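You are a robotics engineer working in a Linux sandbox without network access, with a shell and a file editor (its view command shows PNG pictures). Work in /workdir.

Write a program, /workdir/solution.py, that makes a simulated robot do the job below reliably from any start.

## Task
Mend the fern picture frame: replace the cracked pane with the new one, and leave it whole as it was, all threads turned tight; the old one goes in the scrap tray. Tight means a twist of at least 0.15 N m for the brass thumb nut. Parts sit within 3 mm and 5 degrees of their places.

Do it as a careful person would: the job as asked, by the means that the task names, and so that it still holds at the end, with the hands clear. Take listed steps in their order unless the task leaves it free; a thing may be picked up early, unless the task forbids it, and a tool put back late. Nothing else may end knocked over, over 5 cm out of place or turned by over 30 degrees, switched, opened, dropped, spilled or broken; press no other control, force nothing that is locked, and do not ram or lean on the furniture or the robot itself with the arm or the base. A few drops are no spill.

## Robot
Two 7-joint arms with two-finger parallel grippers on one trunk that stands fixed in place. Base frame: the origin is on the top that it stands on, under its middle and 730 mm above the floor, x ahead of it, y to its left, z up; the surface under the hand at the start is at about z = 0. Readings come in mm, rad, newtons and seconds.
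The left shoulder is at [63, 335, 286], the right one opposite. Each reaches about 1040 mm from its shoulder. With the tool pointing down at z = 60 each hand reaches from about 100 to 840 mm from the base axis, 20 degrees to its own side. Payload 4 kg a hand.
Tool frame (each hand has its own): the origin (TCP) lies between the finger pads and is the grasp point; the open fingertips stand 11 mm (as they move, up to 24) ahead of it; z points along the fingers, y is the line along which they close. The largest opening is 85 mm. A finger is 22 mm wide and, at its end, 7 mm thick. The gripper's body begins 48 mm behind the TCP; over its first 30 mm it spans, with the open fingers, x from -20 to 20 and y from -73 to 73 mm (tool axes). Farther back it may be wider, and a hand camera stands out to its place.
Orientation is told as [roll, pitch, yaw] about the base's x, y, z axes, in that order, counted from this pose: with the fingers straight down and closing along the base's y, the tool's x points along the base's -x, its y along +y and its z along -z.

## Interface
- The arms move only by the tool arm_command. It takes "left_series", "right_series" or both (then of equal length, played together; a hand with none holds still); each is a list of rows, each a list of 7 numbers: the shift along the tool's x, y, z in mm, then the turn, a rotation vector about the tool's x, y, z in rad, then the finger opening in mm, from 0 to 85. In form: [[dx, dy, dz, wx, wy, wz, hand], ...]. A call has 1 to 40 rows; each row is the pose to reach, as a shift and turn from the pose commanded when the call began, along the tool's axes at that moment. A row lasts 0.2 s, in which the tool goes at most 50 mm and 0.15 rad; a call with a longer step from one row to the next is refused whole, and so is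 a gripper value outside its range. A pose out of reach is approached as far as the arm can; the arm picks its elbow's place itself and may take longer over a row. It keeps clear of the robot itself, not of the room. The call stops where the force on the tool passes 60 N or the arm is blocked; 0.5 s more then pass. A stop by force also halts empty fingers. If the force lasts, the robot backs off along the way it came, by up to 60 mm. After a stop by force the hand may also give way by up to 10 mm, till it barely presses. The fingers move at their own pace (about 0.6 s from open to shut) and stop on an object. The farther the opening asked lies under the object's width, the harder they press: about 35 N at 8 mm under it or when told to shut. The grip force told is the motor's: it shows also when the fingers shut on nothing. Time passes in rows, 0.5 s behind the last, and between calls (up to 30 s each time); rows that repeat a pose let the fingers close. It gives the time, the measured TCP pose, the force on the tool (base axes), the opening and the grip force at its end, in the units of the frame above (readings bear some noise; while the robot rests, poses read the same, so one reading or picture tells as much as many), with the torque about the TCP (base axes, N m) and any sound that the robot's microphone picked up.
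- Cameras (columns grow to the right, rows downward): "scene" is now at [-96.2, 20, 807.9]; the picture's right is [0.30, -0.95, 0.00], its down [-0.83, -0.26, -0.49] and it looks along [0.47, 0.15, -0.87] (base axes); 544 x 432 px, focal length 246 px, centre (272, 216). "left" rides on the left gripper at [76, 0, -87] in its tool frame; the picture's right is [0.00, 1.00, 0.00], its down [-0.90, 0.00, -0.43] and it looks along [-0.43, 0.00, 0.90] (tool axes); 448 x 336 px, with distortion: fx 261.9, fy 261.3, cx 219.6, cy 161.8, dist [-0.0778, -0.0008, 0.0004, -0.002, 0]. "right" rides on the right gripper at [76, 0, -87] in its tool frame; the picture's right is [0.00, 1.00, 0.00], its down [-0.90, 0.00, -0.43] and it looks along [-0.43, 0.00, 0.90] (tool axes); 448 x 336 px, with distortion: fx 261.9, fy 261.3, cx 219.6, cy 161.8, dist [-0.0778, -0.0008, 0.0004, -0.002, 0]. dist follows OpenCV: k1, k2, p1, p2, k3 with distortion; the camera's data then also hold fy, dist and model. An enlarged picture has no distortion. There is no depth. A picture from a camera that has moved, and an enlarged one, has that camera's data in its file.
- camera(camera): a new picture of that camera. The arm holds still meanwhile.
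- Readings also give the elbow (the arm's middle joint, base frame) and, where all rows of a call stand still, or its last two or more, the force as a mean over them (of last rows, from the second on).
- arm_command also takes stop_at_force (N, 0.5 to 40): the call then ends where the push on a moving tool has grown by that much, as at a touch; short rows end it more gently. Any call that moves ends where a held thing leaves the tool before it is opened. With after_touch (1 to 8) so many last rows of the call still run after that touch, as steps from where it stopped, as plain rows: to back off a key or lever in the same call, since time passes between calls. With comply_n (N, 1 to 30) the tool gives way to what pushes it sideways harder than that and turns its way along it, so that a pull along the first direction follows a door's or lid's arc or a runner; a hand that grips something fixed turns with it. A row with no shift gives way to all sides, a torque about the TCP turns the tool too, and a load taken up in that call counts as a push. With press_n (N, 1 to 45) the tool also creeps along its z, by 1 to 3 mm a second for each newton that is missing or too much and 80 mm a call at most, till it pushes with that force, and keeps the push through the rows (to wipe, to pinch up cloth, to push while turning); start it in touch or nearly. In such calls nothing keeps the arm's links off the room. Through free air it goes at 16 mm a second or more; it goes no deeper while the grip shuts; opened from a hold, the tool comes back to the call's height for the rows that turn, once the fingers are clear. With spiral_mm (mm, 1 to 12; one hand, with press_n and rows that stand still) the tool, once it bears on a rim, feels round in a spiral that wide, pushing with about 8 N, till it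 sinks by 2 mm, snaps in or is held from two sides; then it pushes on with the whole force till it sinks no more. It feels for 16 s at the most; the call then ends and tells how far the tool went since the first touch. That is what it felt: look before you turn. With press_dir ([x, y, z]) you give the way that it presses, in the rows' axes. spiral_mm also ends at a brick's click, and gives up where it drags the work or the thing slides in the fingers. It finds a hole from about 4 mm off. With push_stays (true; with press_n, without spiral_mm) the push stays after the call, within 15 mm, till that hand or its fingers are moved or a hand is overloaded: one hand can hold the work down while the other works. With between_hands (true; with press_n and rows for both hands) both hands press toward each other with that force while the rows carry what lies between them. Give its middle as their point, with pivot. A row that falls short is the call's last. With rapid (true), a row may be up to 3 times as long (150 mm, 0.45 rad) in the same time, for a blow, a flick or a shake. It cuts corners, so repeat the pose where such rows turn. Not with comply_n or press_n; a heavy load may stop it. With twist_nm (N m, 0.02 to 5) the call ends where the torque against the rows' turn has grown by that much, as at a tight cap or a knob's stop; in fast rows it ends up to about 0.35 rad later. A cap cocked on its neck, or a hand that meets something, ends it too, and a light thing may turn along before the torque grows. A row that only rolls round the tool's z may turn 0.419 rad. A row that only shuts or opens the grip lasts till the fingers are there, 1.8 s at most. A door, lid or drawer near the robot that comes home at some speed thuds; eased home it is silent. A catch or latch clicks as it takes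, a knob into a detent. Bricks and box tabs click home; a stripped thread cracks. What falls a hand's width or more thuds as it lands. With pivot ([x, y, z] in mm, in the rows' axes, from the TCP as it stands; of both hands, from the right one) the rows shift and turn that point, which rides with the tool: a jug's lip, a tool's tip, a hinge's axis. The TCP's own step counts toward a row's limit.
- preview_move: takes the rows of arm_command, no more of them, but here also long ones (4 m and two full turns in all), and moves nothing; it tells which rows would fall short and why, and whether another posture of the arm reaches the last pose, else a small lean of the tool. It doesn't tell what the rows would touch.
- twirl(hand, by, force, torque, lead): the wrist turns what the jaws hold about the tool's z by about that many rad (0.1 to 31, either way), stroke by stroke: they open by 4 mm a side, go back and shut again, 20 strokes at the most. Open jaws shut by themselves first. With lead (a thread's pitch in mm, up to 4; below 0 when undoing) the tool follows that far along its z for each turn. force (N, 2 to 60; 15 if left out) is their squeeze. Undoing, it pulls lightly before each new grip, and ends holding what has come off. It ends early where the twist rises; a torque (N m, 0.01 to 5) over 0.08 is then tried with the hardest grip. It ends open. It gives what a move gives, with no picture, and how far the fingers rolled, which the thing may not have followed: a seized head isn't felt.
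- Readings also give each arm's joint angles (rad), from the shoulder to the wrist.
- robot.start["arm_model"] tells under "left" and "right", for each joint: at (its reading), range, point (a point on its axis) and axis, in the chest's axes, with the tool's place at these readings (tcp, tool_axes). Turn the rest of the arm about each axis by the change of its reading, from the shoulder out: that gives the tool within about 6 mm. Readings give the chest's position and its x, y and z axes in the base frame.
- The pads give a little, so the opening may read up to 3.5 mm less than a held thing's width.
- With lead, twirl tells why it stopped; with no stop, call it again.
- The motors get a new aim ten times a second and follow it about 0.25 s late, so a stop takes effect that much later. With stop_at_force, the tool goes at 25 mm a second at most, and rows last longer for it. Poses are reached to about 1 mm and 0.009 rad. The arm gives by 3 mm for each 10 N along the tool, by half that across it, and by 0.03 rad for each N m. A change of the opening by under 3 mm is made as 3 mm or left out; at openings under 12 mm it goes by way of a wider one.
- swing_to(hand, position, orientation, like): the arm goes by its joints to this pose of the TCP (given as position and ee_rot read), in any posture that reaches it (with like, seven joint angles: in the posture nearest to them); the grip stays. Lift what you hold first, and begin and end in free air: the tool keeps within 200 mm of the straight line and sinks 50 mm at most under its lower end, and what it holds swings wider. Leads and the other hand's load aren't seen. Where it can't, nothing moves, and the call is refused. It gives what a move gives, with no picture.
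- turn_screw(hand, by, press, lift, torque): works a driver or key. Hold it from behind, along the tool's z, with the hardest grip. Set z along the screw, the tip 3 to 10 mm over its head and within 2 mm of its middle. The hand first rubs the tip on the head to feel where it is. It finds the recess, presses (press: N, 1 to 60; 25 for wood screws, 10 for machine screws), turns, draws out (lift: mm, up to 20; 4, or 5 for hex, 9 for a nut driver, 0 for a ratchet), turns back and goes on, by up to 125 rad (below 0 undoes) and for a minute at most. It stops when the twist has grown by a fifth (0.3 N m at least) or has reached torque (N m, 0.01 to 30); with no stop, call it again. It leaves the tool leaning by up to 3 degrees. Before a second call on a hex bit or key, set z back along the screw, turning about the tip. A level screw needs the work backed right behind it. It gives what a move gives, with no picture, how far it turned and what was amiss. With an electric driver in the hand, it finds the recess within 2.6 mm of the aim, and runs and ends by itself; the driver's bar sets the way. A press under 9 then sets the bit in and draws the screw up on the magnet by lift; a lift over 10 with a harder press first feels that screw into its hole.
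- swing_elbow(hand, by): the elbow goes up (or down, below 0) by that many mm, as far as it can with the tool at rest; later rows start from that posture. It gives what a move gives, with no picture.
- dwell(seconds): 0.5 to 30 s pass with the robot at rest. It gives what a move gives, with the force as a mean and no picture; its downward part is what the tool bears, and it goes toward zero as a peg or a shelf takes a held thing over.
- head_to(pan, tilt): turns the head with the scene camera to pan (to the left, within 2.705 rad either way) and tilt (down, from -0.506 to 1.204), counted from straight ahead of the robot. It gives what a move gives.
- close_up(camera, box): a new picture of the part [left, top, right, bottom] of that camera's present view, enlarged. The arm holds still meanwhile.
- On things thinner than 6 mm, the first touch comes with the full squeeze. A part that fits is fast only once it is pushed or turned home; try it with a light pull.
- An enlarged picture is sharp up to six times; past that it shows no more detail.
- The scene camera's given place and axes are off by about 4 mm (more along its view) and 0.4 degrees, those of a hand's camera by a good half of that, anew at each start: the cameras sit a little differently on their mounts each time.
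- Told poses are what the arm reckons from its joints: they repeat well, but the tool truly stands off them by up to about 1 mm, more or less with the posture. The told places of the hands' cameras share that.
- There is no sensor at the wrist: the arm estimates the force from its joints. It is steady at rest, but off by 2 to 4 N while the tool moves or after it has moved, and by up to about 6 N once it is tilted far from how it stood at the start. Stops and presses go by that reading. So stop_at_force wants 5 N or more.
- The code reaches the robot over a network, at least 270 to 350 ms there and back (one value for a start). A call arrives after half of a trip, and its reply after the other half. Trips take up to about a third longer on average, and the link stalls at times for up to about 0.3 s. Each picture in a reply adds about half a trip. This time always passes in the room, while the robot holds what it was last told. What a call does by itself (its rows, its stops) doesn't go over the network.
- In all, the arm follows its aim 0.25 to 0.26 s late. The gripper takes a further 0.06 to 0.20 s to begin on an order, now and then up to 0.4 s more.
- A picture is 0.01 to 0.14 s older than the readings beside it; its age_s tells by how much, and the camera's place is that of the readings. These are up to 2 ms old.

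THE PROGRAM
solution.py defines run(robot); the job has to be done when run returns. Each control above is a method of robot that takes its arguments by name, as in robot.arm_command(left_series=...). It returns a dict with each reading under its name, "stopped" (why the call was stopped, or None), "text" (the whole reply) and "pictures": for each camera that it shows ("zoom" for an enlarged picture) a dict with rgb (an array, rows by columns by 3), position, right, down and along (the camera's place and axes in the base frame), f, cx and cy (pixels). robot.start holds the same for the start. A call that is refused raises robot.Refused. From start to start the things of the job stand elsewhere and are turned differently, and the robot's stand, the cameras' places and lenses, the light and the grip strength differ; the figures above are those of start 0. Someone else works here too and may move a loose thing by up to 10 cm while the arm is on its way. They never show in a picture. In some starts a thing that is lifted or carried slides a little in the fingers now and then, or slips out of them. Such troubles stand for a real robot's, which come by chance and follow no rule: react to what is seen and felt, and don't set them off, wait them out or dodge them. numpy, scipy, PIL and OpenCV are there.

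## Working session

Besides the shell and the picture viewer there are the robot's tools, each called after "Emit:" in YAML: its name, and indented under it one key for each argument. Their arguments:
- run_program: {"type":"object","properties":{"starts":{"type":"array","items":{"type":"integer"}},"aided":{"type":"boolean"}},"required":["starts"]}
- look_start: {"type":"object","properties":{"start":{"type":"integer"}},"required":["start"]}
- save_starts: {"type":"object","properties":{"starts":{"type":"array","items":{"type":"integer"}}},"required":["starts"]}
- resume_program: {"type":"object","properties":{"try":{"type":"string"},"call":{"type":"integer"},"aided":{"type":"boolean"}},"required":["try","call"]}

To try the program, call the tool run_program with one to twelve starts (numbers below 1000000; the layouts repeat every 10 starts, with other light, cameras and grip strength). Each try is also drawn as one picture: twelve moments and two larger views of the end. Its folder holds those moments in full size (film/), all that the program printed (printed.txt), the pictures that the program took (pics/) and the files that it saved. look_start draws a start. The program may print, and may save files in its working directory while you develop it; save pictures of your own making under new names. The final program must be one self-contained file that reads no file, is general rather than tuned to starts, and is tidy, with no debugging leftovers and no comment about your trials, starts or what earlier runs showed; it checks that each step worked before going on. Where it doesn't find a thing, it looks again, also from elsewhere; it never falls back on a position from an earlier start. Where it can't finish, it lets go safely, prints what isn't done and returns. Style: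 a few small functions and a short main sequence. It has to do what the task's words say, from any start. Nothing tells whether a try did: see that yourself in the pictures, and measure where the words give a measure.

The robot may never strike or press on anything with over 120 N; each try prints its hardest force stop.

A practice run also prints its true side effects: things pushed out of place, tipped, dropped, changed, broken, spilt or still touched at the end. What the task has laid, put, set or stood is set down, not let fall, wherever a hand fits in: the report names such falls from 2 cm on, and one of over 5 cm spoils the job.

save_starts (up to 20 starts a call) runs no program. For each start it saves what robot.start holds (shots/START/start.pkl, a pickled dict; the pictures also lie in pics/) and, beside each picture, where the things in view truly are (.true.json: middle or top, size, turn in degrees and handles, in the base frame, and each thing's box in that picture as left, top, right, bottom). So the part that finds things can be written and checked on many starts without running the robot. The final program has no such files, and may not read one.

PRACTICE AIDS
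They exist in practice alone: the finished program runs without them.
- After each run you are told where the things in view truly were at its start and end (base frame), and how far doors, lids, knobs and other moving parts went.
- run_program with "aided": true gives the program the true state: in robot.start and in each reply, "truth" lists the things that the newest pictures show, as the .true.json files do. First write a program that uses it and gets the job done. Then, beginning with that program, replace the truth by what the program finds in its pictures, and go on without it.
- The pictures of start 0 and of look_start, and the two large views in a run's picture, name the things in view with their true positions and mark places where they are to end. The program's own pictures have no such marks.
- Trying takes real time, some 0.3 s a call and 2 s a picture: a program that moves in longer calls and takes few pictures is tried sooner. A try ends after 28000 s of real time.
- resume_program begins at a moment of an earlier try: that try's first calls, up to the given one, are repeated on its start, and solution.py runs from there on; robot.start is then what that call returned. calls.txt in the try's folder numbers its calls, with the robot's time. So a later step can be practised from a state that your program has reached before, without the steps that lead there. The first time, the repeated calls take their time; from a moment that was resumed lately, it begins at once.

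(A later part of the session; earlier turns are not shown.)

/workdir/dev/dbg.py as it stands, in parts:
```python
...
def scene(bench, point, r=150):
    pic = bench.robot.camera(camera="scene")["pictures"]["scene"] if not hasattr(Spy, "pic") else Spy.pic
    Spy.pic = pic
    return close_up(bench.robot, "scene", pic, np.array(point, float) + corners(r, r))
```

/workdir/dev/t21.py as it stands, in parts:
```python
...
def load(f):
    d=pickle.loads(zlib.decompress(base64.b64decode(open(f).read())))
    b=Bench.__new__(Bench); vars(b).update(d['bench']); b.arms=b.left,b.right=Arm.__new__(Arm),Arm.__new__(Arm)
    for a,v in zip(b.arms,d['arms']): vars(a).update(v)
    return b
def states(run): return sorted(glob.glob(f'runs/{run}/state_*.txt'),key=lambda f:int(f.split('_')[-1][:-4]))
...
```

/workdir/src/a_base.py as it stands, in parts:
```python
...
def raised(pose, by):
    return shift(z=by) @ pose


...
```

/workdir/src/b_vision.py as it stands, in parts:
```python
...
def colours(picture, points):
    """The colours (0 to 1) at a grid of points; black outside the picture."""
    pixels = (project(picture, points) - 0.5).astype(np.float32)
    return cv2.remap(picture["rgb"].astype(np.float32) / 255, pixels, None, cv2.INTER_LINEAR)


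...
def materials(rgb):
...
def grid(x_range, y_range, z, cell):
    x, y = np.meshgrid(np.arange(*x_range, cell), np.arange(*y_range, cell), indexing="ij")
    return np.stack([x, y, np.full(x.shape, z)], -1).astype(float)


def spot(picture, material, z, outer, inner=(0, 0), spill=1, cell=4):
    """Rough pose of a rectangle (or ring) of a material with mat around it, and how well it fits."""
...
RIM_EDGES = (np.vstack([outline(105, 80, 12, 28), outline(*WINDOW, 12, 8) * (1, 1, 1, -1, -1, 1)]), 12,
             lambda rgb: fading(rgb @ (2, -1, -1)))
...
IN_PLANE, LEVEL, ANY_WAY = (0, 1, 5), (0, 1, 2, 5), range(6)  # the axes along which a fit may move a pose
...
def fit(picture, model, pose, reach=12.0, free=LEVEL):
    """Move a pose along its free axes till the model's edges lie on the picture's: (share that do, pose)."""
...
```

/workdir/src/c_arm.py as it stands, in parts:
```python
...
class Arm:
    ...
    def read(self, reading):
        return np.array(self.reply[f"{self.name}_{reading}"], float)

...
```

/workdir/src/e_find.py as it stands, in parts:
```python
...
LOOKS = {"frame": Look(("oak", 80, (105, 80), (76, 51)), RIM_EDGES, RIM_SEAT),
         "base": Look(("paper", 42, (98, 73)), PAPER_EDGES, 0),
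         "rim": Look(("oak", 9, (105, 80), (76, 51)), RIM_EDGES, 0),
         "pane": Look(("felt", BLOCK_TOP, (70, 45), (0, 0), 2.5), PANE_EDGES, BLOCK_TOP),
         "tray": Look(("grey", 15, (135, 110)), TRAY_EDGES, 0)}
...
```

View /workdir/m.png

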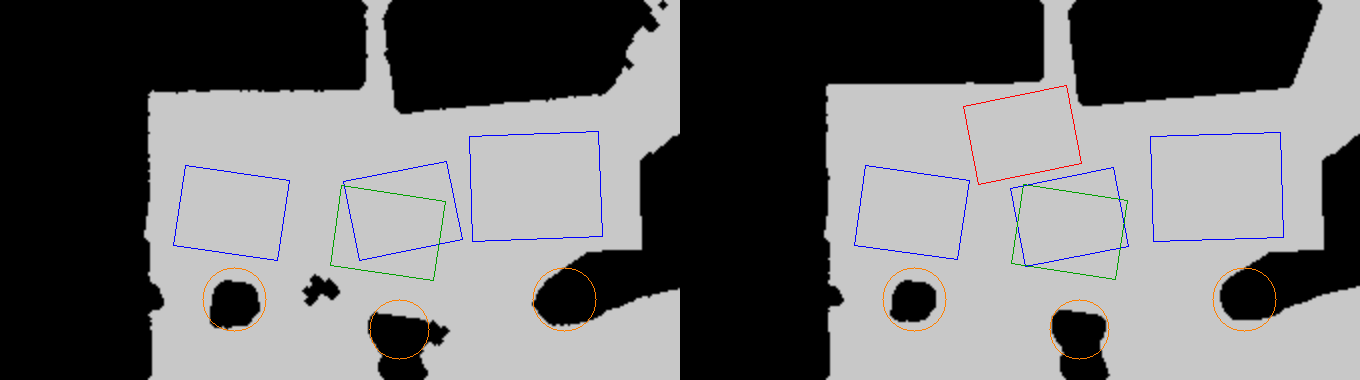

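```bash
cd /workdir && cat > dev/t29.py <<'E'
__name__='x'
exec(open('dev/t21.py').read())
import json
def pic(f):
    d=json.load(open(f[:-4]+'.json')); d={k:(np.array(v) if isinstance(v,list) else v) for k,v in d.items()}
    d['rgb']=cv2.imread(f)[...,::-1].copy(); return d
ims=[]
for r in sorted(glob.glob('runs/01[57]_*')):
    b=load(states(r[5:])[0]); L=int(r[-1]); dx,dy={6:(-50,-150),7:(0,100),8:(0,100),9:(0,-200)}.get(L,(0,0))
    f=[f for f in sorted(glob.glob(r+'/pics/*scene.png')) if '/000' not in f][0]; p=pic(f)
    D=[(b.things[n]-spot(p,*LOOKS[n].patch)[1])[:2,3] for n in ('frame','pane','tray')]
    g=grid((480+dx,600+dx),(300+dy,420+dy),0,1); e=480+materials(colours(p,g))['mat'].mean(1).sum()
    fine=b.things['frame']-fit(p,RIM_EDGES,raised(spot(p,*LOOKS['frame'].patch)[1],71),12,IN_PLANE)[1]
    print(r[-2:],*D,fine[:2,3],'edge raw %.0f frame %.0f fine %.0f median %.0f'%(e,e+D[0][0],e+fine[0,3],e+np.median(D,0)[0]))
    if r[-2:]=='46': cv2.imwrite('m.png',cv2.resize(p['rgb'][...,::-1],None,fx=1.5,fy=1.5))
E
python dev/t29.py
```

```text
20 [5.3 5.8] [-3.4  9.4] [-0.5  2.8] [3.1 5.1] edge raw 536 frame 541 fine 539 median 535
27 [1.8 6.6] [ 2.6 61. ] [-2.2  6.3] [1.1 7.9] edge raw 534 frame 536 fine 535 median 536
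28 [ 7.3 -0.1] [-12.   28.5] [ 4.  -0.9] [ 6.7 -0.5] edge raw 526 frame 533 fine 533 median 530
30 [-2.2  5.2] [-12.8   1.6] [-3.   6.7] [-2.2  3.9] edge raw 545 frame 543 fine 543 median 542
31 [2.6 3. ] [-1.4  2.7] [-6.8  4.9] [-0.7  1.9] edge raw 540 frame 543 fine 539 median 539
32 [3.8 5.1] [2.6 9.6] [4.7 6.9] [4.  5.5] edge raw 532 frame 535 fine 536 median 535
33 [8.1 2.8] [-8.9  2.5] [2.1 2.3] [7.5 2.2] edge raw 533 frame 542 fine 541 median 536
34 [-2.7 -9.8] [ -4.5 -12. ] [-13.2  -4.3] [ -5.  -10.2] edge raw 545 frame 543 fine 540 median 541
35 [-1.9  0.5] [-1.3  0.8] [-6.9  1.4] [-2.3  0.5] edge raw 541 frame 539 fine 539 median 539
36 [ 7.9 -2.7] [ 2.2 -7.3] [-1.8 -2.5] [ 5.3 -3.5] edge raw 534 frame 542 fine 539 median 536
37 [1.4 2.1] [-15.6  37.4] [-3.1  2.4] [1.5 0.2] edge raw 538 frame 539 fine 539 median 535
39 [1.3 5.1] [0.7 1.8] [-0.3 12.9] [1.6 5.3] edge raw 537 frame 538 fine 539 median 538
40 [1.4 1.1] [-9.1  2.3] [-5.9  2.5] [-0.5  0.4] edge raw 542 frame 544 fine 542 median 537
41 [ 2.1 -5.5] [1.  4.2] [-4.2 -2.7] [ 2.2 -3.8] edge raw 539 frame 541 fine 541 median 540
42 [-0.1 -1.6] [ 2.2 -0.4] [-2.1 -3.7] [-1.1 -1.7] edge raw 539 frame 539 fine 538 median 539
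43 [-0.6  5.4] [-6.1  3.5] [-3.2  5.5] [0.6 5.2] edge raw 541 frame 540 fine 542 median 538
44 [5.8 4.9] [ 3.6 15. ] [4.6 9.1] [6.6 6.8] edge raw 530 frame 536 fine 537 median 535
45 [ 1.9 -4.1] [ 2.3 -7.5] [-4.3 -5.5] [ 2.2 -4.4] edge raw 541 frame 543 fine 544 median 543
46 [-2.5  4.3] [-2. -3.] [-4.8  4.6] [-0.6  3.3] edge raw 529 frame 527 fine 529 median 527
47 [-2.4  1.2] [-28.5  38.8] [-10.5   1.2] [-4.3 -0.6] edge raw 544 frame 541 fine 539 median 533
48 [-2.3 -6.7] [-17.6   6.8] [-8.  -2.9] [-3.7 -7.7] edge raw 548 frame 545 fine 544 median 540
49 [-0.8  0.8] [3.1 3.3] [-4.7  5.5] [ 0.9 -0.3] edge raw 535 frame 535 fine 536 median 535
```

View /workdir/m.png

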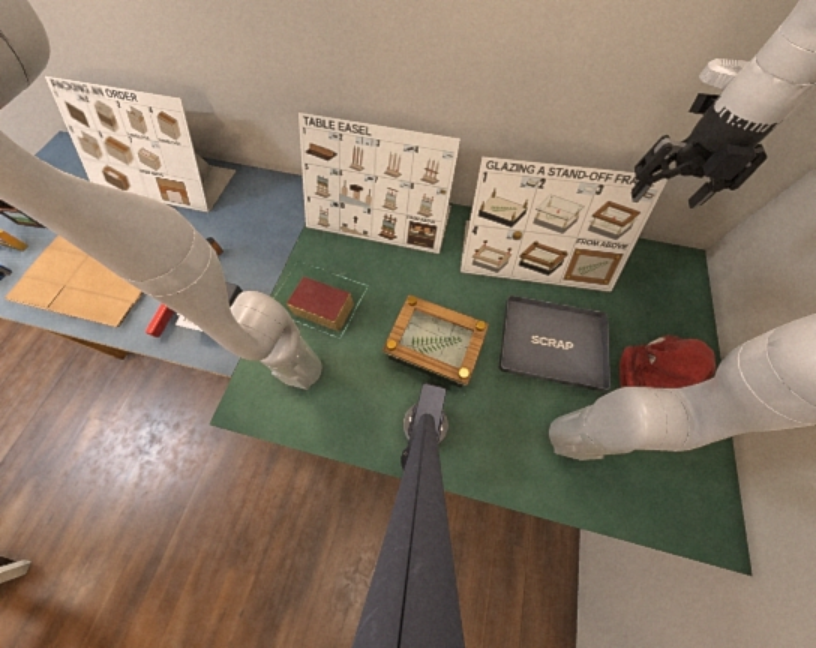

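```bash
cd /workdir && cat > dev/t30.py <<'E'
__name__='x'
exec(open('dev/t21.py').read())
import json
def pic(f):
    d=json.load(open(f[:-4]+'.json')); d={k:(np.array(v) if isinstance(v,list) else v) for k,v in d.items()}
    d['rgb']=cv2.imread(f)[...,::-1].copy(); return d
def balanced(p):
    rgb=p['rgb'].astype(np.float32); lum=rgb.min(-1); w=rgb[lum>=np.percentile(lum,80)].mean(0)
    return dict(p,rgb=np.clip(rgb*w.mean()/w,0,255).astype(np.uint8)),w/w.mean()
np.set_printoptions(precision=2)
for r in sorted(glob.glob('runs/01[57]_*')):
    L=int(r[-1]); dx,dy={6:(-50,-150),7:(0,100),8:(0,100),9:(0,-200)}.get(L,(0,0))
    f=[f for f in sorted(glob.glob(r+'/pics/*scene.png')) if '/000' not in f][0]; p=pic(f); q,w=balanced(p); out=[]
    for x in (p,q):
        h=cv2.cvtColor(colours(x,grid((-40,90),(90,230),0,3)),cv2.COLOR_RGB2HSV).reshape(-1,3)
        g=grid((480+dx,600+dx),(300+dy,420+dy),0,1); e=480+materials(colours(x,g))['mat'].mean(1).sum()
        out.append('h %.0f-%.0f s %.2f e %.0f'%(*np.percentile(h[:,0],[2,98]),np.percentile(h[:,1],2),e)+' '+' '.join('%.2f'%spot(x,*LOOKS[n].patch)[0] for n in ('frame','pane','tray')))
    print(r[-2:],w,' | '.join(out))
E
python dev/t30.py
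```

```text
20 [1.06 1.01 0.93] h 115-127 s 0.19 e 536 0.99 0.92 1.21 | h 143-151 s 0.22 e 536 1.04 0.93 1.22
27 [1.05 1.02 0.94] h 102-128 s 0.21 e 534 0.98 0.62 1.18 | h 121-148 s 0.19 e 534 0.99 0.65 1.19
28 [1.11 1.01 0.88] h 94-105 s 0.23 e 526 0.93 0.71 1.18 | h 140-151 s 0.22 e 531 1.04 0.77 1.19
30 [1.04 1.01 0.95] h 126-142 s 0.20 e 545 1.01 0.94 1.22 | h 143-158 s 0.22 e 545 1.04 0.95 1.22
31 [1.08 1.   0.93] h 95-119 s 0.19 e 540 0.95 0.95 1.14 | h 129-148 s 0.20 e 542 1.01 0.97 1.21
32 [1.08 1.   0.91] h 102-119 s 0.18 e 532 1.00 0.95 0.92 | h 138-153 s 0.21 e 534 1.05 0.97 0.90
33 [1.02 1.01 0.97] h 122-144 s 0.19 e 533 0.99 0.75 1.25 | h 134-153 s 0.21 e 534 1.01 0.76 1.25
34 [1.02 1.01 0.97] h 140-147 s 0.23 e 545 1.01 1.00 1.18 | h 149-157 s 0.24 e 546 1.00 1.02 1.16
35 [1.06 1.02 0.92] h 113-125 s 0.20 e 541 0.99 1.00 1.24 | h 142-151 s 0.22 e 541 1.02 1.05 1.24
36 [1.05 1.   0.95] h 107-130 s 0.18 e 534 0.98 1.02 1.16 | h 131-149 s 0.21 e 534 1.02 1.05 1.20
37 [1.04 1.   0.96] h 124-138 s 0.18 e 538 0.97 0.71 1.16 | h 142-152 s 0.22 e 538 1.01 0.71 1.20
39 [1.03 1.01 0.96] h 114-136 s 0.20 e 537 0.99 1.01 1.22 | h 131-148 s 0.21 e 536 1.00 1.04 1.22
40 [1.05 1.02 0.93] h 113-128 s 0.20 e 542 0.98 0.91 1.22 | h 138-150 s 0.22 e 543 1.04 0.94 1.22
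41 [1.04 1.02 0.94] h 125-140 s 0.20 e 539 1.03 0.95 1.22 | h 144-158 s 0.21 e 538 1.04 0.96 1.23
42 [1.06 1.   0.95] h 112-137 s 0.17 e 539 0.99 0.95 0.90 | h 137-153 s 0.21 e 539 1.04 0.97 0.91
43 [1.01 1.   0.98] h 143-152 s 0.22 e 541 1.00 0.76 1.23 | h 149-158 s 0.22 e 541 1.00 0.76 1.22
44 [1.05 1.03 0.92] h 116-127 s 0.22 e 530 1.01 0.96 1.19 | h 143-152 s 0.23 e 530 1.03 1.01 1.20
45 [1.01 1.02 0.97] h 129-144 s 0.22 e 541 1.02 1.02 1.22 | h 138-152 s 0.21 e 541 1.01 1.06 1.23
46 [1.1  0.99 0.91] h 86-109 s 0.21 e 529 0.92 0.97 1.00 | h 121-146 s 0.20 e 535 1.01 0.99 1.18
47 [1.07 1.01 0.92] h 106-123 s 0.20 e 544 0.91 0.66 1.14 | h 139-152 s 0.22 e 545 0.97 0.69 1.16
48 [1.   1.01 0.99] h 135-149 s 0.22 e 548 1.03 0.83 1.19 | h 137-151 s 0.22 e 548 1.03 0.83 1.18
49 [1.03 1.01 0.96] h 122-139 s 0.20 e 535 1.02 1.05 1.22 | h 139-153 s 0.21 e 535 1.03 1.07 1.23
```

```bash
cd /workdir && wc -l src/*.py && cat src/a_base.py src/b_vision.py
```

```text
  110 src/a_base.py
  136 src/b_vision.py
  196 src/c_arm.py
  227 src/d_plan.py
  133 src/e_find.py
  349 src/f_steps.py
 1151 total
"""Replace the cracked pane of a stand-off picture frame.

Lengths are in mm and angles in rad. Poses are 4 x 4 matrices in the base frame. A thing's pose
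lies under its middle, with x along its long side and z up.
"""
from collections import namedtuple
from contextlib import contextmanager, suppress
from itertools import product

import cv2
import numpy as np
from numpy.linalg import inv, norm
from scipy import ndimage
from scipy.spatial.transform import Rotation


class Unfinished(Exception):
    """A step could not be done."""


class Dropped(Unfinished):
    """A thing has slipped out of the fingers."""


def best(options):
    """Of tuples that begin with a score, the one with the highest."""
    return max(options, key=lambda option: option[0])


# ---------------------------------------------------------------- poses

def shift(x=0.0, y=0.0, z=0.0):
    pose = np.eye(4)
    pose[:3, 3] = x, y, z
    return pose


def turn(axis, angle):
    i, j = {"x": (1, 2), "y": (2, 0), "z": (0, 1)}[axis]
    pose = np.eye(4)
    pose[i, i] = pose[j, j] = np.cos(angle)
    pose[j, i], pose[i, j] = np.sin(angle), -np.sin(angle)
    return pose


def as_step(pose):
    """Shift and rotation vector of a pose."""
    return np.r_[pose[:3, 3], Rotation.from_matrix(pose[:3, :3]).as_rotvec()]


def from_step(step):
    pose = shift(*step[:3])
    pose[:3, :3] = Rotation.from_rotvec(step[3:]).as_matrix()
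    return pose


def line(start, end, count):
    """Evenly spaced poses after start, up to end."""
    step = as_step(inv(start) @ end)
    return [start @ from_step(step * k / count) for k in range(1, count + 1)]


def carry(pose, points):
    return np.asarray(points, float) @ pose[:3, :3].T + pose[:3, 3]


def yaw_of(pose):
    return np.arctan2(pose[1, 0], pose[0, 0])


def flat(x, y, yaw, z=0.0):
    return shift(x, y, z) @ turn("z", yaw)


def on_mat(pose):
    return flat(*pose[:2, 3], yaw_of(pose))


def raised(pose, by):
    return shift(z=by) @ pose


def at_height(pose, z):
    return raised(pose, z - pose[2, 3])


def apart(a, b):
    """Distance of two poses, seen from above."""
    return norm(a[:2, 3] - b[:2, 3])


def tilt_between(a, b):
    """The angle between two poses' z axes, in degrees."""
    return np.degrees(np.arccos(np.clip(a[:3, 2] @ b[:3, 2], -1, 1)))


def corners(half_x, half_y, z=0.0):
    return np.array([(i * half_x, j * half_y, z) for i, j in ((1, 1), (1, -1), (-1, -1), (-1, 1))])


# ---------------------------------------------------------------- the parts

# Half length, half width and height. "glass" is the frame without its rim, "base" without its pane too.
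SIZES = {"frame": (105, 80, 98), "glass": (105, 80, 71), "base": (98, 73, 42), "stud": (5, 5, 91),
         "pane": (105, 80, 68), "tray": (130, 105, 30), "rim": (105, 80, 12), "nut": (12, 12, 15)}
WINDOW = (77, 52)  # the rim's opening
STUDS = corners(88, 63)
TRAY_FLOOR, BLOCK_TOP, PANE_SEAT, RIM_SEAT, NUT_SEAT, STUD_TIP = 4, 64, 67, 71, 83, 91
PITCH, TURNS = 1.0, 6  # of the nuts' thread
DOWN = turn("x", np.pi)  # fingers down, the camera toward the pose's x


# ---------------------------------------------------------------- seeing

def project(picture, points):
    rays = np.asarray(points, float) - picture["position"]
    scale = picture["f"] / np.maximum(rays @ picture["along"], 1.0)
    return np.stack([picture["cx"] + scale * (rays @ picture["right"]),
                     picture["cy"] + scale * (rays @ picture["down"])], -1)


def colours(picture, points):
    """The colours (0 to 1) at a grid of points; black outside the picture."""
    pixels = (project(picture, points) - 0.5).astype(np.float32)
    return cv2.remap(picture["rgb"].astype(np.float32) / 255, pixels, None, cv2.INTER_LINEAR)


def black_out(picture, points):
    """Hide the convex shape that these points span."""
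    hull = cv2.convexHull(project(picture, points).astype(np.int32))
    picture["rgb"] = cv2.fillConvexPoly(picture["rgb"].copy(), hull, 0)


def materials(rgb):
    hue, saturation, value = cv2.split(cv2.cvtColor(rgb, cv2.COLOR_RGB2HSV))
    mat = (hue > 90) & (hue < 175) & (saturation > 0.13)
    return {"mat": mat,
            "oak": (hue > 22) & (hue < 50) & (saturation > 0.33) & (value > 0.3),
            "brass": (hue > 35) & (hue < 65) & (saturation * hue > 25),
            "warm": (rgb[..., 0] > 0.95 * rgb[..., 1]) & (value > 0.2),
            "felt": ((hue < 14) | (hue > 340)) & (saturation > 0.25),
            "paper": (saturation < 0.25) & (value > 0.7),
            "grey": ~mat & (saturation < 0.22) & (value > 0.08) & (value < 0.7)}


def grid(x_range, y_range, z, cell):
    x, y = np.meshgrid(np.arange(*x_range, cell), np.arange(*y_range, cell), indexing="ij")
    return np.stack([x, y, np.full(x.shape, z)], -1).astype(float)


def spot(picture, material, z, outer, inner=(0, 0), spill=1, cell=4):
    """Rough pose of a rectangle (or ring) of a material with mat around it, and how well it fits."""
    points = grid((-100, 660), (-600, 900), z, cell)
    seen = materials(colours(picture, points))
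    inside, around = seen[material].astype(np.float32), seen["mat"].astype(np.float32)
    patch = grid((-48 * cell, 49 * cell), (-48 * cell, 49 * cell), 0, cell)
    fits = []
    for yaw in np.radians(np.arange(0, 180, 3)):
        local = np.abs(carry(turn("z", -yaw), patch)[..., :2])
        beyond = (local - outer).max(-1)
        body = (beyond < 0) & ((local - inner).max(-1) >= 0)
        border = (beyond < 20) & ~body
        score = (cv2.filter2D(inside, -1, body / body.sum() - spill * border / border.sum())
                 + 0.3 * cv2.filter2D(around, -1, border / border.sum()))
        fits.append((score.max(), flat(*points.reshape(-1, 3)[score.argmax(), :2], yaw)))
    return max(fits, key=lambda fit: fit[0])


def outline(half_x, half_y, z, trim):
    """Points along a rectangle, trim short of its corners, each with its outward normal."""
    return np.array(
        [(t, s * half_y, z, 0, s, 0) for s in (1, -1) for t in np.arange(trim - half_x, half_x - trim, 3)]
        + [(s * half_x, t, z, s, 0, 0) for s in (1, -1) for t in np.arange(trim - half_y, half_y - trim, 3)],
        float)


def fading(level):
    return -5 * ndimage.gaussian_filter1d(level, 2, order=1)


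def ridge(level):
    return -25 * ndimage.gaussian_filter1d(level - level.mean(), 2, order=2)


# Per thing: its edges, the depth of the wall under them, and what marks an edge in a row of colours.
RIM_EDGES = (np.vstack([outline(105, 80, 12, 28), outline(*WINDOW, 12, 8) * (1, 1, 1, -1, -1, 1)]), 12,
             lambda rgb: fading(rgb @ (2, -1, -1)))
TRAY_EDGES = (outline(130, 105, 30, 25), 30, lambda rgb: fading(rgb @ (2, -4, 2) / (rgb.sum(-1) + 0.1)))
PAPER_EDGES = (outline(98, 73, 41.6, 22), 0, lambda rgb: fading(rgb[..., 2]))
PANE_EDGES = (outline(104.6, 79.6, 3.8, 6), 0, lambda rgb: ridge(rgb.mean(-1)))

IN_PLANE, LEVEL, ANY_WAY = (0, 1, 5), (0, 1, 2, 5), range(6)  # the axes along which a fit may move a pose


def edge_offsets(picture, model, pose, width):
    """How far each edge point lies off its edge in the picture, how clear that is, and whether in view."""
    edges, wall, response = model
    points, normals = edges[:, None, :3], edges[:, None, 3:]
    facing = np.sum((carry(inv(pose), picture["position"]) - points) * normals, -1, keepdims=True) > 0
    across = points + np.linspace(-width, width, 41)[:, None] * normals
    strength, visible = 0, True
    for level in (across, across - facing * (0, 0, wall)):
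        rgb = np.mean([colours(picture, carry(pose, level + t * np.cross(normals, (0, 0, 1))))
                       for t in (-1, 0, 1)], 0)
        strength = strength + ndimage.zoom(response(rgb), (1, 5)) / 2
        visible = visible & (rgb.sum(-1).min(1) > 0)
    return np.linspace(-width, width, strength.shape[1])[strength.argmax(1)], strength.max(1), visible


def fit(picture, model, pose, reach=12.0, free=LEVEL):
    """Move a pose along its free axes till the model's edges lie on the picture's: (share that do, pose)."""
    points, normals, free = model[0][:, :3], model[0][:, 3:], list(free)
    pixel = max(norm(pose[:3, 3] - picture["position"]) / picture["f"], 0.4)
    for width in np.maximum((reach, reach / 2, 0, 0), 6 * pixel):
        found, strength, visible = edge_offsets(picture, model, pose, width)
        clear = visible & (strength > 0.07)
        planes = np.cross(np.cross(normals, (0, 0, 1)), points - carry(inv(pose), picture["position"]))
        planes /= np.sum(planes * normals, 1)[:, None]
        slopes = np.hstack([planes, np.cross(points, planes) / 100])[:, free]
        step, miss = np.zeros(6), found
        for scale in np.geomspace(width, width / 8, 10):
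            weighted = slopes.T * clear / (1 + (miss / scale) ** 2) ** 2
            step[free] = np.linalg.solve(weighted @ slopes + 1e-3 * np.eye(len(free)), weighted @ found)
            miss = found - slopes @ step[free]
        pose = pose @ from_step(step / (1, 1, 1, 100, 100, 100))
    return np.sum(clear & (np.abs(miss) < 1.2 * pixel)) / max(visible.sum(), len(points) / 4), pose


def search(picture, model, pose, spread, free):
    """The best fit from starting poses that lie up to spread to each side of this one."""
    offsets = np.arange(-spread, spread + 1, 10)
    _, pose = best(fit(picture, model, pose @ shift(x, y), 7, free) for x, y in product(offsets, offsets))
    return fit(picture, model, pose, 4, free)


def nuts_seen(picture, around, reach):
    """The feet of the nuts that stand at a point's height within reach of it. Glare may hide their colour."""
    cell = min(reach / 150, 1.0)
    points = grid((-reach, reach), (-reach, reach), 0, cell) + around
    seen = materials(colours(picture, points + (0, 0, 14.5)))
    radius = norm(grid((-16, 16.01), (-16, 16.01), 0, cell), axis=-1)
    disc, ring = radius < 11.8, (radius > 11.8) & (radius < 16)
    score = np.maximum(*(cv2.filter2D(seen[material].astype(np.float32), -1, disc / disc.sum() - ring / ring.sum())
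                         for material in ("brass", "warm")))
    labels, count = ndimage.label(score > 0.65)
    return [points[labels == label].mean(0) for label in range(1, count + 1)]
```

```bash
cd /workdir && cat src/c_arm.py src/d_plan.py
```

```text
# ---------------------------------------------------------------- the arms

class Arm:
    """One arm with its hand camera. Keeps the commanded pose, since rows count from it."""
    CLEAR = 160  # at this height the fingers pass over every thing of the job

    def __init__(self, robot, name, resting_place):
        self.robot, self.name, self.side = robot, name, 1 if name == "left" else -1
        self.reply = robot.start
        self.shoulder = np.array([60, 330 * self.side, 286])
        self.rest = self.facing(np.array(resting_place))
        self.aim, self.opening = self.pose, 85
        self.lens, self.lens_pose, self.lens_error = robot.start["pictures"][name], self.pose, np.zeros(3)

    def read(self, reading):
        return np.array(self.reply[f"{self.name}_{reading}"], float)

    @property
    def pose(self):
        pose = shift(*self.read("position"))
        pose[:3, :3] = Rotation.from_euler("xyz", self.read("ee_rot")).as_matrix()
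        return pose @ turn("y", np.pi)

    @property
    def loaded(self):
        return self.read("finger_force") > 10 and self.read("grip_width") > 1.5

    @property
    def resting(self):
        return self.aim is self.rest

    def above(self, point, z, twist=0.0):
        """Fingers down over a point, the wrist twisted that far from the middle of its range."""
        x, y = point[:2] - self.shoulder[:2]
        return flat(*point[:2], np.arctan2(y, x) + twist, z) @ DOWN

    def twist(self, pose):
        return -yaw_of(inv(self.above(pose[:3, 3], 0)) @ pose)

    def viewing(self, point, distance, twist=0.0):
        """The pose for looking down on a point from a distance, as upright as the arm reaches."""
        for lean in np.arange(0, 0.7, 0.05):
            pose = (self.above(point, point[2]) @ turn("y", lean) @ turn("z", -twist)
                    @ shift(max(0.3 * distance - 40, 0), 0, -distance))
            if self.posture(pose)[3] > 0.45:
                break
        return pose

    def posture(self, pose, flipped=False):
        """Joint angles that reach a pose with the elbow up and the wrist bent one way or the other."""
        upper, fore, hand = 421, 314, 310
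        wrist = carry(pose, (0, 0, -hand)) - self.shoulder
        heading = np.arctan2(wrist[1], wrist[0])
        elbow = np.arccos(np.clip((wrist @ wrist - upper ** 2 - fore ** 2) / (2 * upper * fore), -1, 1))
        lean = np.arctan2(norm(wrist[:2]), wrist[2]) - np.arctan2(fore * np.sin(elbow), upper + fore * np.cos(elbow))
        rest = turn("y", -lean - elbow) @ turn("z", -heading) @ pose
        way = -1 if flipped else 1
        return np.array([-self.side * heading, lean, 0, elbow,
                         self.side * np.arctan2(way * rest[1, 2], way * rest[0, 2]),
                         way * np.arccos(np.clip(rest[2, 2], -1, 1)),
                         self.side * np.arctan2(-way * rest[2, 1], way * rest[2, 0])])

    def slack(self, pose, flipped=False):
        """How far the arm stays from the trunk, and its joints (at the hand's length) from their limits."""
        q = np.abs(self.posture(pose, flipped))
        links = np.linspace(self.shoulder, carry(pose, (0, 0, -310)), 12)
        return min(norm(links[:, :2], axis=1).min() - 90,
                   300 * min(2.5 - q[3], q[3] - 0.4, 2.9 - q[4], 2.0 - q[5], q[5] - 0.2, 2.8 - q[6]))

    def swing_directly(self, target, flipped=False):
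        angles = Rotation.from_matrix((target @ turn("y", np.pi))[:3, :3]).as_euler("xyz")
        self.reply = self.robot.swing_to(hand=self.name, position=target[:3, 3].tolist(),
                                         orientation=angles.tolist(), like=self.posture(target, flipped).tolist())
        self.aim = self.pose if self.reply["stopped"] else target

    def swing(self, target, flipped=False):
        """Go to a pose by the joints, by a detour if the robot finds no direct way."""
        for pose in (self.aim, target):
            with suppress(self.robot.Refused):
                return self.swing_directly(target, flipped)
            with suppress(self.robot.Refused):
                self.swing_directly(self.facing(pose[:3, 3]))
        return self.swing_directly(target, flipped)

    def play(self, rows, **guards):
        """Run rows as they are; tells whether they ran without a stop."""
        rows = np.array(rows, float)
        holding = self.loaded and rows[:, 6].max() <= self.opening
        self.reply = self.robot.arm_command(**{f"{self.name}_series": rows.tolist()}, **guards)
        self.aim, self.opening = self.aim @ from_step(rows[-1, :6]), rows[-1, 6]
        ran = not self.reply["stopped"] and "out of reach" not in self.reply["text"]
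        if not ran or "press_n" in guards:
            self.aim = self.pose
        if holding and not self.loaded:
            raise Dropped(f"a part slipped out of the {self.name} hand")
        return ran

    def follow(self, poses, openings, **guards):
        """Pass through poses, one a row."""
        rows = list(zip(poses, np.broadcast_to(openings, len(poses))))
        return all(self.play([[*as_step(inv(self.aim) @ pose), opening] for pose, opening in rows[k:k + 40]], **guards)
                   for k in range(0, len(rows), 40))

    def move(self, *targets, opening=None, stride=40, **guards):
        """Go straight from pose to pose, stride mm a row."""
        poses = [self.aim]
        for target in targets:
            step = as_step(inv(poses[-1]) @ target)
            poses += line(poses[-1], target, int(0.999 + max(norm(step[:3]), 300 * norm(step[3:])) / stride))
        return self.follow(poses[1:] or poses, self.opening if opening is None else opening, **guards)

    def travel(self, target, **how):
        """Go over the things to a pose with the fingers down, the wrist turning within its range."""
        start, end = (at_height(pose, max(pose[2, 3], self.CLEAR)) for pose in (self.aim, target))
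        middle = (start + end)[:3, 3] / 2
        halfway = self.above(middle, middle[2], (self.twist(start) + self.twist(end)) / 2)
        around = [halfway] if abs(self.twist(end) - self.twist(start)) > 1.5 else []
        free = self.aim[2, 3] > self.CLEAR - 1 or self.move(start, stride=20)
        if abs(np.prod(self.read("joint angles")[1:3])) > 0.35:  # rolling the wrist has led the elbow aside
            self.reply = self.robot.swing_elbow(hand=self.name, by=400)
        if not (free and self.move(*around, end, target, **how)) and (self.reply["stopped"] or not self.is_at(target)):
            raise Unfinished(f"the {self.name} arm did not get through")

    def is_at(self, pose):
        return norm(as_step(inv(self.pose) @ pose) * (1, 1, 1, 50, 50, 50)) < 4

    def reach(self, hold, opening):
        """Lower the open fingers around a thing; tells whether nothing was in their way."""
        self.grip(opening)
        self.move(raised(hold, 30))
        return self.move(hold, stride=5, stop_at_force=12) and self.is_at(hold)

    def facing(self, point):
        """The resting pose, swung round toward a point as far as the trunk leaves room."""
        heading = self.side * max(self.side * yaw_of(self.above(point, 0)), -0.9)
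        return flat(*self.shoulder[:2], heading, 400) @ shift(340) @ DOWN

    def stand_by(self):
        if not self.resting:
            self.travel(self.facing(self.aim[:3, 3]))
            self.swing(self.rest)

    def come_out(self, point):
        if self.resting:
            self.swing(self.facing(point))

    def catch_up(self):
        """Aim farther by as much as a load keeps the arm short of its aim."""
        target = self.aim
        for _ in range(3):
            if apart(target, self.pose) > 2:
                self.move(shift(*0.8 * (target - self.pose)[:2, 3]) @ self.aim)

    def twirl(self, by, torque):
        """Turn a nut on along its thread; tells how far, and whether the twist has reached that torque."""
        self.reply = self.robot.twirl(hand=self.name, by=by, force=25, torque=torque, lead=PITCH)
        self.aim, self.opening = self.pose, self.read("grip_width")
        return self.reply["fingers rolled"], "torque asked" in str(self.reply["stopped"])

    def rise(self, by, **how):
        return self.move(raised(self.aim, by), **how)

    def grip(self, opening):
        """Drive the fingers; tells where they stopped."""
        self.move(self.aim, opening=opening)
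        return self.read("grip_width")

    def let_go(self):
        """Lower what the hand holds till it rests on something, open, and draw back."""
        if self.loaded:
            self.move(at_height(self.aim, 25), stride=5, stop_at_force=8)
        self.grip(min(self.read("grip_width") + 14, 85))
        self.move(self.aim @ shift(z=-45), stride=5, stop_at_force=15)

    def look(self, points=None):
        """A picture with the fingers blacked out, enlarged as far as it still holds these points."""
        seen_as = None if points is None else carry(self.lens_pose @ inv(self.pose), points)
        picture = close_up(self.robot, self.name, self.lens, seen_as)
        picture["position"] = picture["position"] - self.pose[:3, :3] @ self.lens_error
        gap = self.read("grip_width") / 2
        tip = 27 - gap ** 2 / 140
        finger = ((12, gap - 2, tip), (12, gap + 15, tip), (20, gap / 2 + 50, -35), (20, 70, -60), (20, 0, -60))
        for side in (1, -1):
            black_out(picture, carry(self.pose, [(s * x, side * y, z) for x, y, z in finger for s in (1, -1)]))
        return picture


def close_up(robot, camera, whole, points):
    size = np.array(whole["rgb"].shape[1::-1])
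    pixels = np.clip([(0, 0), size] if points is None else project(whole, points), 0, size)
    half = size * max(*np.ptp(pixels, axis=0) / size, 1 / 6) / 2
    middle = np.clip((pixels.min(0) + pixels.max(0)) / 2, half, size - half)
    box = np.r_[middle - half, middle + half].round().astype(int).tolist()
    return robot.close_up(camera=camera, box=box)["pictures"]["zoom"]


# ---------------------------------------------------------------- planning

# Balls (x, y, z, radius, in the tool's frame) that cover the hand and wrist.
HAND = np.array([(0, s * y, z, r) for s in (1, -1) for y, z, r in ((24, 8, 13), (42, -30, 17), (50, -76, 19))]
                + [(0, 0, -100, 42), (0, 0, -150, 40), (0, 0, -200, 40), (0, 0, -250, 42), (0, 0, -310, 54),
                   (-38, 0, -112, 22), (70, 0, -102, 26), (50, 22, -168, 32), (50, -22, -168, 32)], float)
COLUMNS = np.array([(60, 330, 64), (60, -330, 64), (0, 0, 60)], float)  # the robot's own: x, y, radius
BORDER = np.vstack([outline(105, 80, 0, 0)[::6, :3], corners(105, 80)])  # of the frame and of its rim
ROOM = 14       # the clearance that is wanted everywhere
NEAR = 120      # the distance for a close look
NUT_GRIP = 27   # the tool's height over the foot of a nut that it holds
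STROKE = 4.1    # how far the wrist turns a nut in one go

# How a pane is tilted up from each place, or let down on it: the line that it hinges on (x, z), how far
# it slides away meanwhile, then in degrees the open hand's lean, the pane's least and its greatest tilt.
Scoop = namedtuple("Scoop", "hinge z creep lean low high")
AT_BLOCK = Scoop(70, BLOCK_TOP, 8, 36, -1, 22)
AT_FRAME = Scoop(88, PANE_SEAT, 0, 14, -1, 6.5)
AT_TRAY = Scoop(105, TRAY_FLOOR, 0, 55, 9, 50)


def box_distance(points, size):
    beyond = np.abs(points) - size
    return norm(np.maximum(beyond, 0), axis=-1) + np.minimum(beyond.max(-1), 0)


def distance_to(name, pose, points):
    points = carry(inv(on_mat(pose)), points)
    distance = box_distance(points, SIZES[name.split()[0]])
    if name in ("rim", "frame"):
        over_window = points - (0, 0, 500 + (RIM_SEAT if name == "frame" else -100))
        return np.maximum(distance, -box_distance(over_window, (*WINDOW, 500)))
    return distance


class Bench:
    """The robot, and where the job's things lie. Whatever else hides the mat counts as a tall obstacle."""
    CELL = 4
    FLOOR = grid((-100, 660), (-600, 900), 0, CELL)

    def __init__(self, robot):
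        self.robot = robot
        self.arms = self.left, self.right = Arm(robot, "left", (60, 680)), Arm(robot, "right", (380, -300))
        self.things, self.rim_on = {}, True
        self.free = np.zeros(self.FLOOR.shape[:2], bool)
        self.to_obstacle = np.zeros(self.free.shape)

    def chart(self, picture):
        """Add the mat that a picture shows, and what the known things hide of it."""
        free = ndimage.binary_opening(materials(colours(picture, self.FLOOR))["mat"]).astype(np.uint8)
        eye = picture["position"]
        for name, pose in self.things.items():
            half_x, half_y, height = SIZES[name.split()[0]]
            box = carry(on_mat(pose), np.vstack([corners(half_x + 12, half_y + 12, z) for z in (0, height)]))
            shadow = eye + (box - eye) * eye[2] / (eye[2] - box[:, 2:])
            cells = ((shadow - self.FLOOR[0, 0])[:, 1::-1] / self.CELL).round().astype(np.int32)
            cv2.fillConvexPoly(free, cv2.convexHull(cells), 1)
        self.free |= free > 0
        blocked = ndimage.binary_opening(~self.free, iterations=2)
        self.to_obstacle = self.CELL * ndimage.distance_transform_edt(~blocked)

    def room(self, points, radius=0.0, **changed):
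        """The least clearance of balls at these points. Changed things lie elsewhere, or with None nowhere."""
        cells = ((points - self.FLOOR[0, 0])[:, :2] / self.CELL).T
        gaps = [ndimage.map_coordinates(self.to_obstacle, cells, order=1),
                (norm(points[:, None, :2] - COLUMNS[:, :2], axis=-1) - COLUMNS[:, 2]).min(1)]
        gaps += [distance_to(name, pose, points)
                 for name, pose in {**self.things, **changed}.items() if pose is not None]
        return np.min(np.array(gaps) - radius)

    def level_at(self, point):
        """The height of what a nut at this point would stand on."""
        for name, half, z in (("frame", WINDOW, RIM_SEAT), ("frame", SIZES["rim"], NUT_SEAT),
                              ("tray", SIZES["tray"], TRAY_FLOOR)):
            if box_distance(carry(inv(self.things[name]), point)[:2], half[:2]) < 0:
                return z
        return 0

    def ease(self, arm, poses, flipped=False, **changed):
        """The least clearance or joint slack of an arm over these poses."""
        balls = np.vstack([carry(pose, HAND[:, :3]) for pose in poses])
        return min(self.room(balls, np.tile(HAND[:, 3], len(poses)), **changed),
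                   *(arm.slack(pose, flipped) for pose in poses))


def studs_of(frame):
    return {f"stud {k}": frame @ shift(*stud) for k, stud in enumerate(STUDS)}


def nut_arm(bench, point):
    """The arm that turns a nut at this point most easily: (ease, arm)."""
    twists = np.linspace(-STROKE, STROKE, 7) / 2
    return best((bench.ease(arm, [arm.above(point, 108, twist) for twist in twists], frame=None), arm)
                for arm in bench.arms)


def from_right(pose):
    """The same thing's pose on the mat, with x pointing to the robot's left."""
    return flat(*pose[:2, 3], yaw_of(pose) % np.pi)


def bed_in(tray):
    """Where the old pane is to lie, with x pointing to the robot's right."""
    return from_right(tray) @ turn("z", np.pi) @ shift(12)


def tilted(place, scoop, degrees):
    return place @ shift(scoop.hinge, 0, scoop.z) @ turn("y", np.radians(degrees)) @ shift(-scoop.hinge)


def scoop_path(place, scoop, grip, count=8):
    """Tool poses from beside a pane, by way of one finger under its edge, to holding it tilted."""
    poses = []
    for rest in np.linspace(1, 0, count):
        edge = tilted(place, scoop, scoop.high + rest * (scoop.low - scoop.high)) @ shift(-105)
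        poses.append(edge @ turn("y", np.radians(rest * (scoop.lean - scoop.low))) @ shift(105, 0, 28 * rest)
                     @ grip @ shift(z=scoop.creep + 5 * rest ** 2))
    beside = shift(*-8 * place[:3, 0]) @ poses[0]
    return [beside @ shift(z=-36), beside, *poses]


def turned_over(grip):
    """The same grip, for the pane upside down."""
    return shift(z=4) @ turn("x", np.pi) @ grip


def edge_grips():
    """The tool's poses, in a pane's frame, that pinch its short edge; the squarest first."""
    for slant, along, camera in product((0, 10, -10, 20, -20, 30, -30), (0, 15, -15), (1, -1)):
        yield (shift(-80, along, 2) @ turn("z", np.radians(slant)) @ shift(-24)
               @ turn("y", np.pi / 2) @ turn("z", camera * np.pi / 2))


def way_to_tray(frame, tray, grip):
    """Tool poses that swing the old pane down under the hand, and on till it leans in the tray."""
    return [raised(tilted(frame, AT_FRAME, AT_FRAME.high), 150) @ grip,
            *(raised(tilted(bed_in(tray), AT_TRAY, tilt), z) @ turned_over(grip) for tilt, z in ((90, 135), (70, 60)))]


def way_to_frame(frame, pane, grip):
    return [raised(tilted(pane, AT_BLOCK, AT_BLOCK.high), 65) @ grip,
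            raised(tilted(frame, AT_FRAME, AT_BLOCK.high), 60) @ grip]


def pane_grip(bench, frame, old, enough):
    """A grip and wrist posture with enough room to take the old pane to the tray or to fetch the new one."""
    arm, tray, pane, frame = bench.right, bench.things["tray"], from_right(bench.things["pane"]), from_right(frame)
    bare = dict(frame=None, tray=None, pane=None, base=frame, **studs_of(frame))
    for grip, flipped in product(edge_grips(), (False, True)):
        if bench.ease(arm, scoop_path(frame, AT_FRAME, grip, 2), flipped, frame=None, tray=None) < enough:
            continue
        if old:
            way, end = way_to_tray(frame, tray, grip), scoop_path(bed_in(tray), AT_TRAY, turned_over(grip), 3)
        else:
            way, end = way_to_frame(frame, pane, grip), scoop_path(pane, AT_BLOCK, grip, 3)
        if (bench.ease(arm, end, flipped, **bare) >= enough
                and all(arm.slack(pose, flipped) >= enough for pose in way + line(*way[:2], 6))):
            return grip, flipped
    return None


def can_work(bench, frame, enough):
    """Whether the frame can slide to this pose and be mended there."""
    return (bench.room(carry(frame, BORDER), frame=None) >= enough
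            and all(nut_arm(bench, point)[0] >= enough for point in carry(frame, STUDS))
            and all(pane_grip(bench, frame, old, enough) for old in (True, False)))


def work_place(bench):
    """The nearest pose of the frame at which the hands have room for every step."""
    frame = bench.things["frame"]
    changes = sorted(product(range(-150, 151, 15), range(-150, 151, 15), range(-40, 41, 10)),
                     key=lambda change: norm(np.multiply(change, (1, 1, 1.5))))
    for enough, (x, y, degrees) in product((ROOM, ROOM / 2, 0), changes):
        pose = shift(x, y) @ frame @ turn("z", np.radians(degrees))
        if can_work(bench, pose, enough):
            return pose
    raise Unfinished("there is no room to work on the frame")


def bar_grip(bench, start, end, **changed):
    """The easiest hold on a bar to take the rim from one pose to another: (ease, arm, grip)."""
    options = []
    for arm, (x, y), yaw in product(bench.arms[::-1], ((0, 66), (0, -66), (91, 0), (-91, 0)), (0, np.pi)):
        grip = flat(x, y, yaw + (np.pi / 2 if x else 0), 26) @ DOWN
        way = [at_height(pose @ grip, arm.CLEAR) for pose in line(start, end, 4)]
        ease = min(bench.ease(arm, [start @ grip, *way], frame=None, rim=None),
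                   bench.ease(arm, [end @ grip], frame=None, rim=None, **changed))
        options.append((min(ease, ROOM if x else 2 * ROOM), arm, grip))
    return best(options)


def spots_around(point, step):
    spots = grid((60, 600), (-200, 800), 0, step).reshape(-1, 3)
    return spots[np.argsort(norm(spots - point, axis=1))]


def rim_place(bench):
    """The nearest pose on the free mat to which a hand can take the rim."""
    frame = bench.things["frame"]
    for enough, spot, turned in product((ROOM, 5), spots_around(frame[:3, 3], 15), sorted(range(-5, 7), key=abs)):
        place = flat(*spot[:2], yaw_of(frame) + turned * np.pi / 12)
        if (bench.room(carry(place, BORDER), rim=None) >= enough
                and all(bench.room(carry(raised(pose, 130), BORDER)) >= enough for pose in line(frame, place, 4))
                and bar_grip(bench, raised(frame, RIM_SEAT), place, glass=frame, **studs_of(frame))[0] >= enough):
            return place
    raise Unfinished("there is no room to lay the rim down")


def nut_hold(bench, arm, point, **changed):
    """The easiest pose in which this arm holds a standing nut, with a free view of it: (ease, pose)."""
    options = []
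    for twist in (0, 0.8, -0.8, 1.6, -1.6, 2.4, -2.4):
        hold = arm.above(point, point[2] + NUT_GRIP, twist)
        options.append((min(bench.ease(arm, [hold, at_height(hold, arm.CLEAR)], **changed),
                            bench.room(carry(hold, [(35, 0, -60)]), **changed), ROOM), hold))
    return best(options)


def nut_place(bench, arm, near):
    """The nearest point on the free mat at which this arm can stand a nut."""
    for enough, point in product((10, 6, 2), spots_around(near, 10)):
        if bench.room(point[None], 26) >= enough and nut_hold(bench, arm, point)[0] >= enough:
            return point
    raise Unfinished("there is no room to stand a nut")
```

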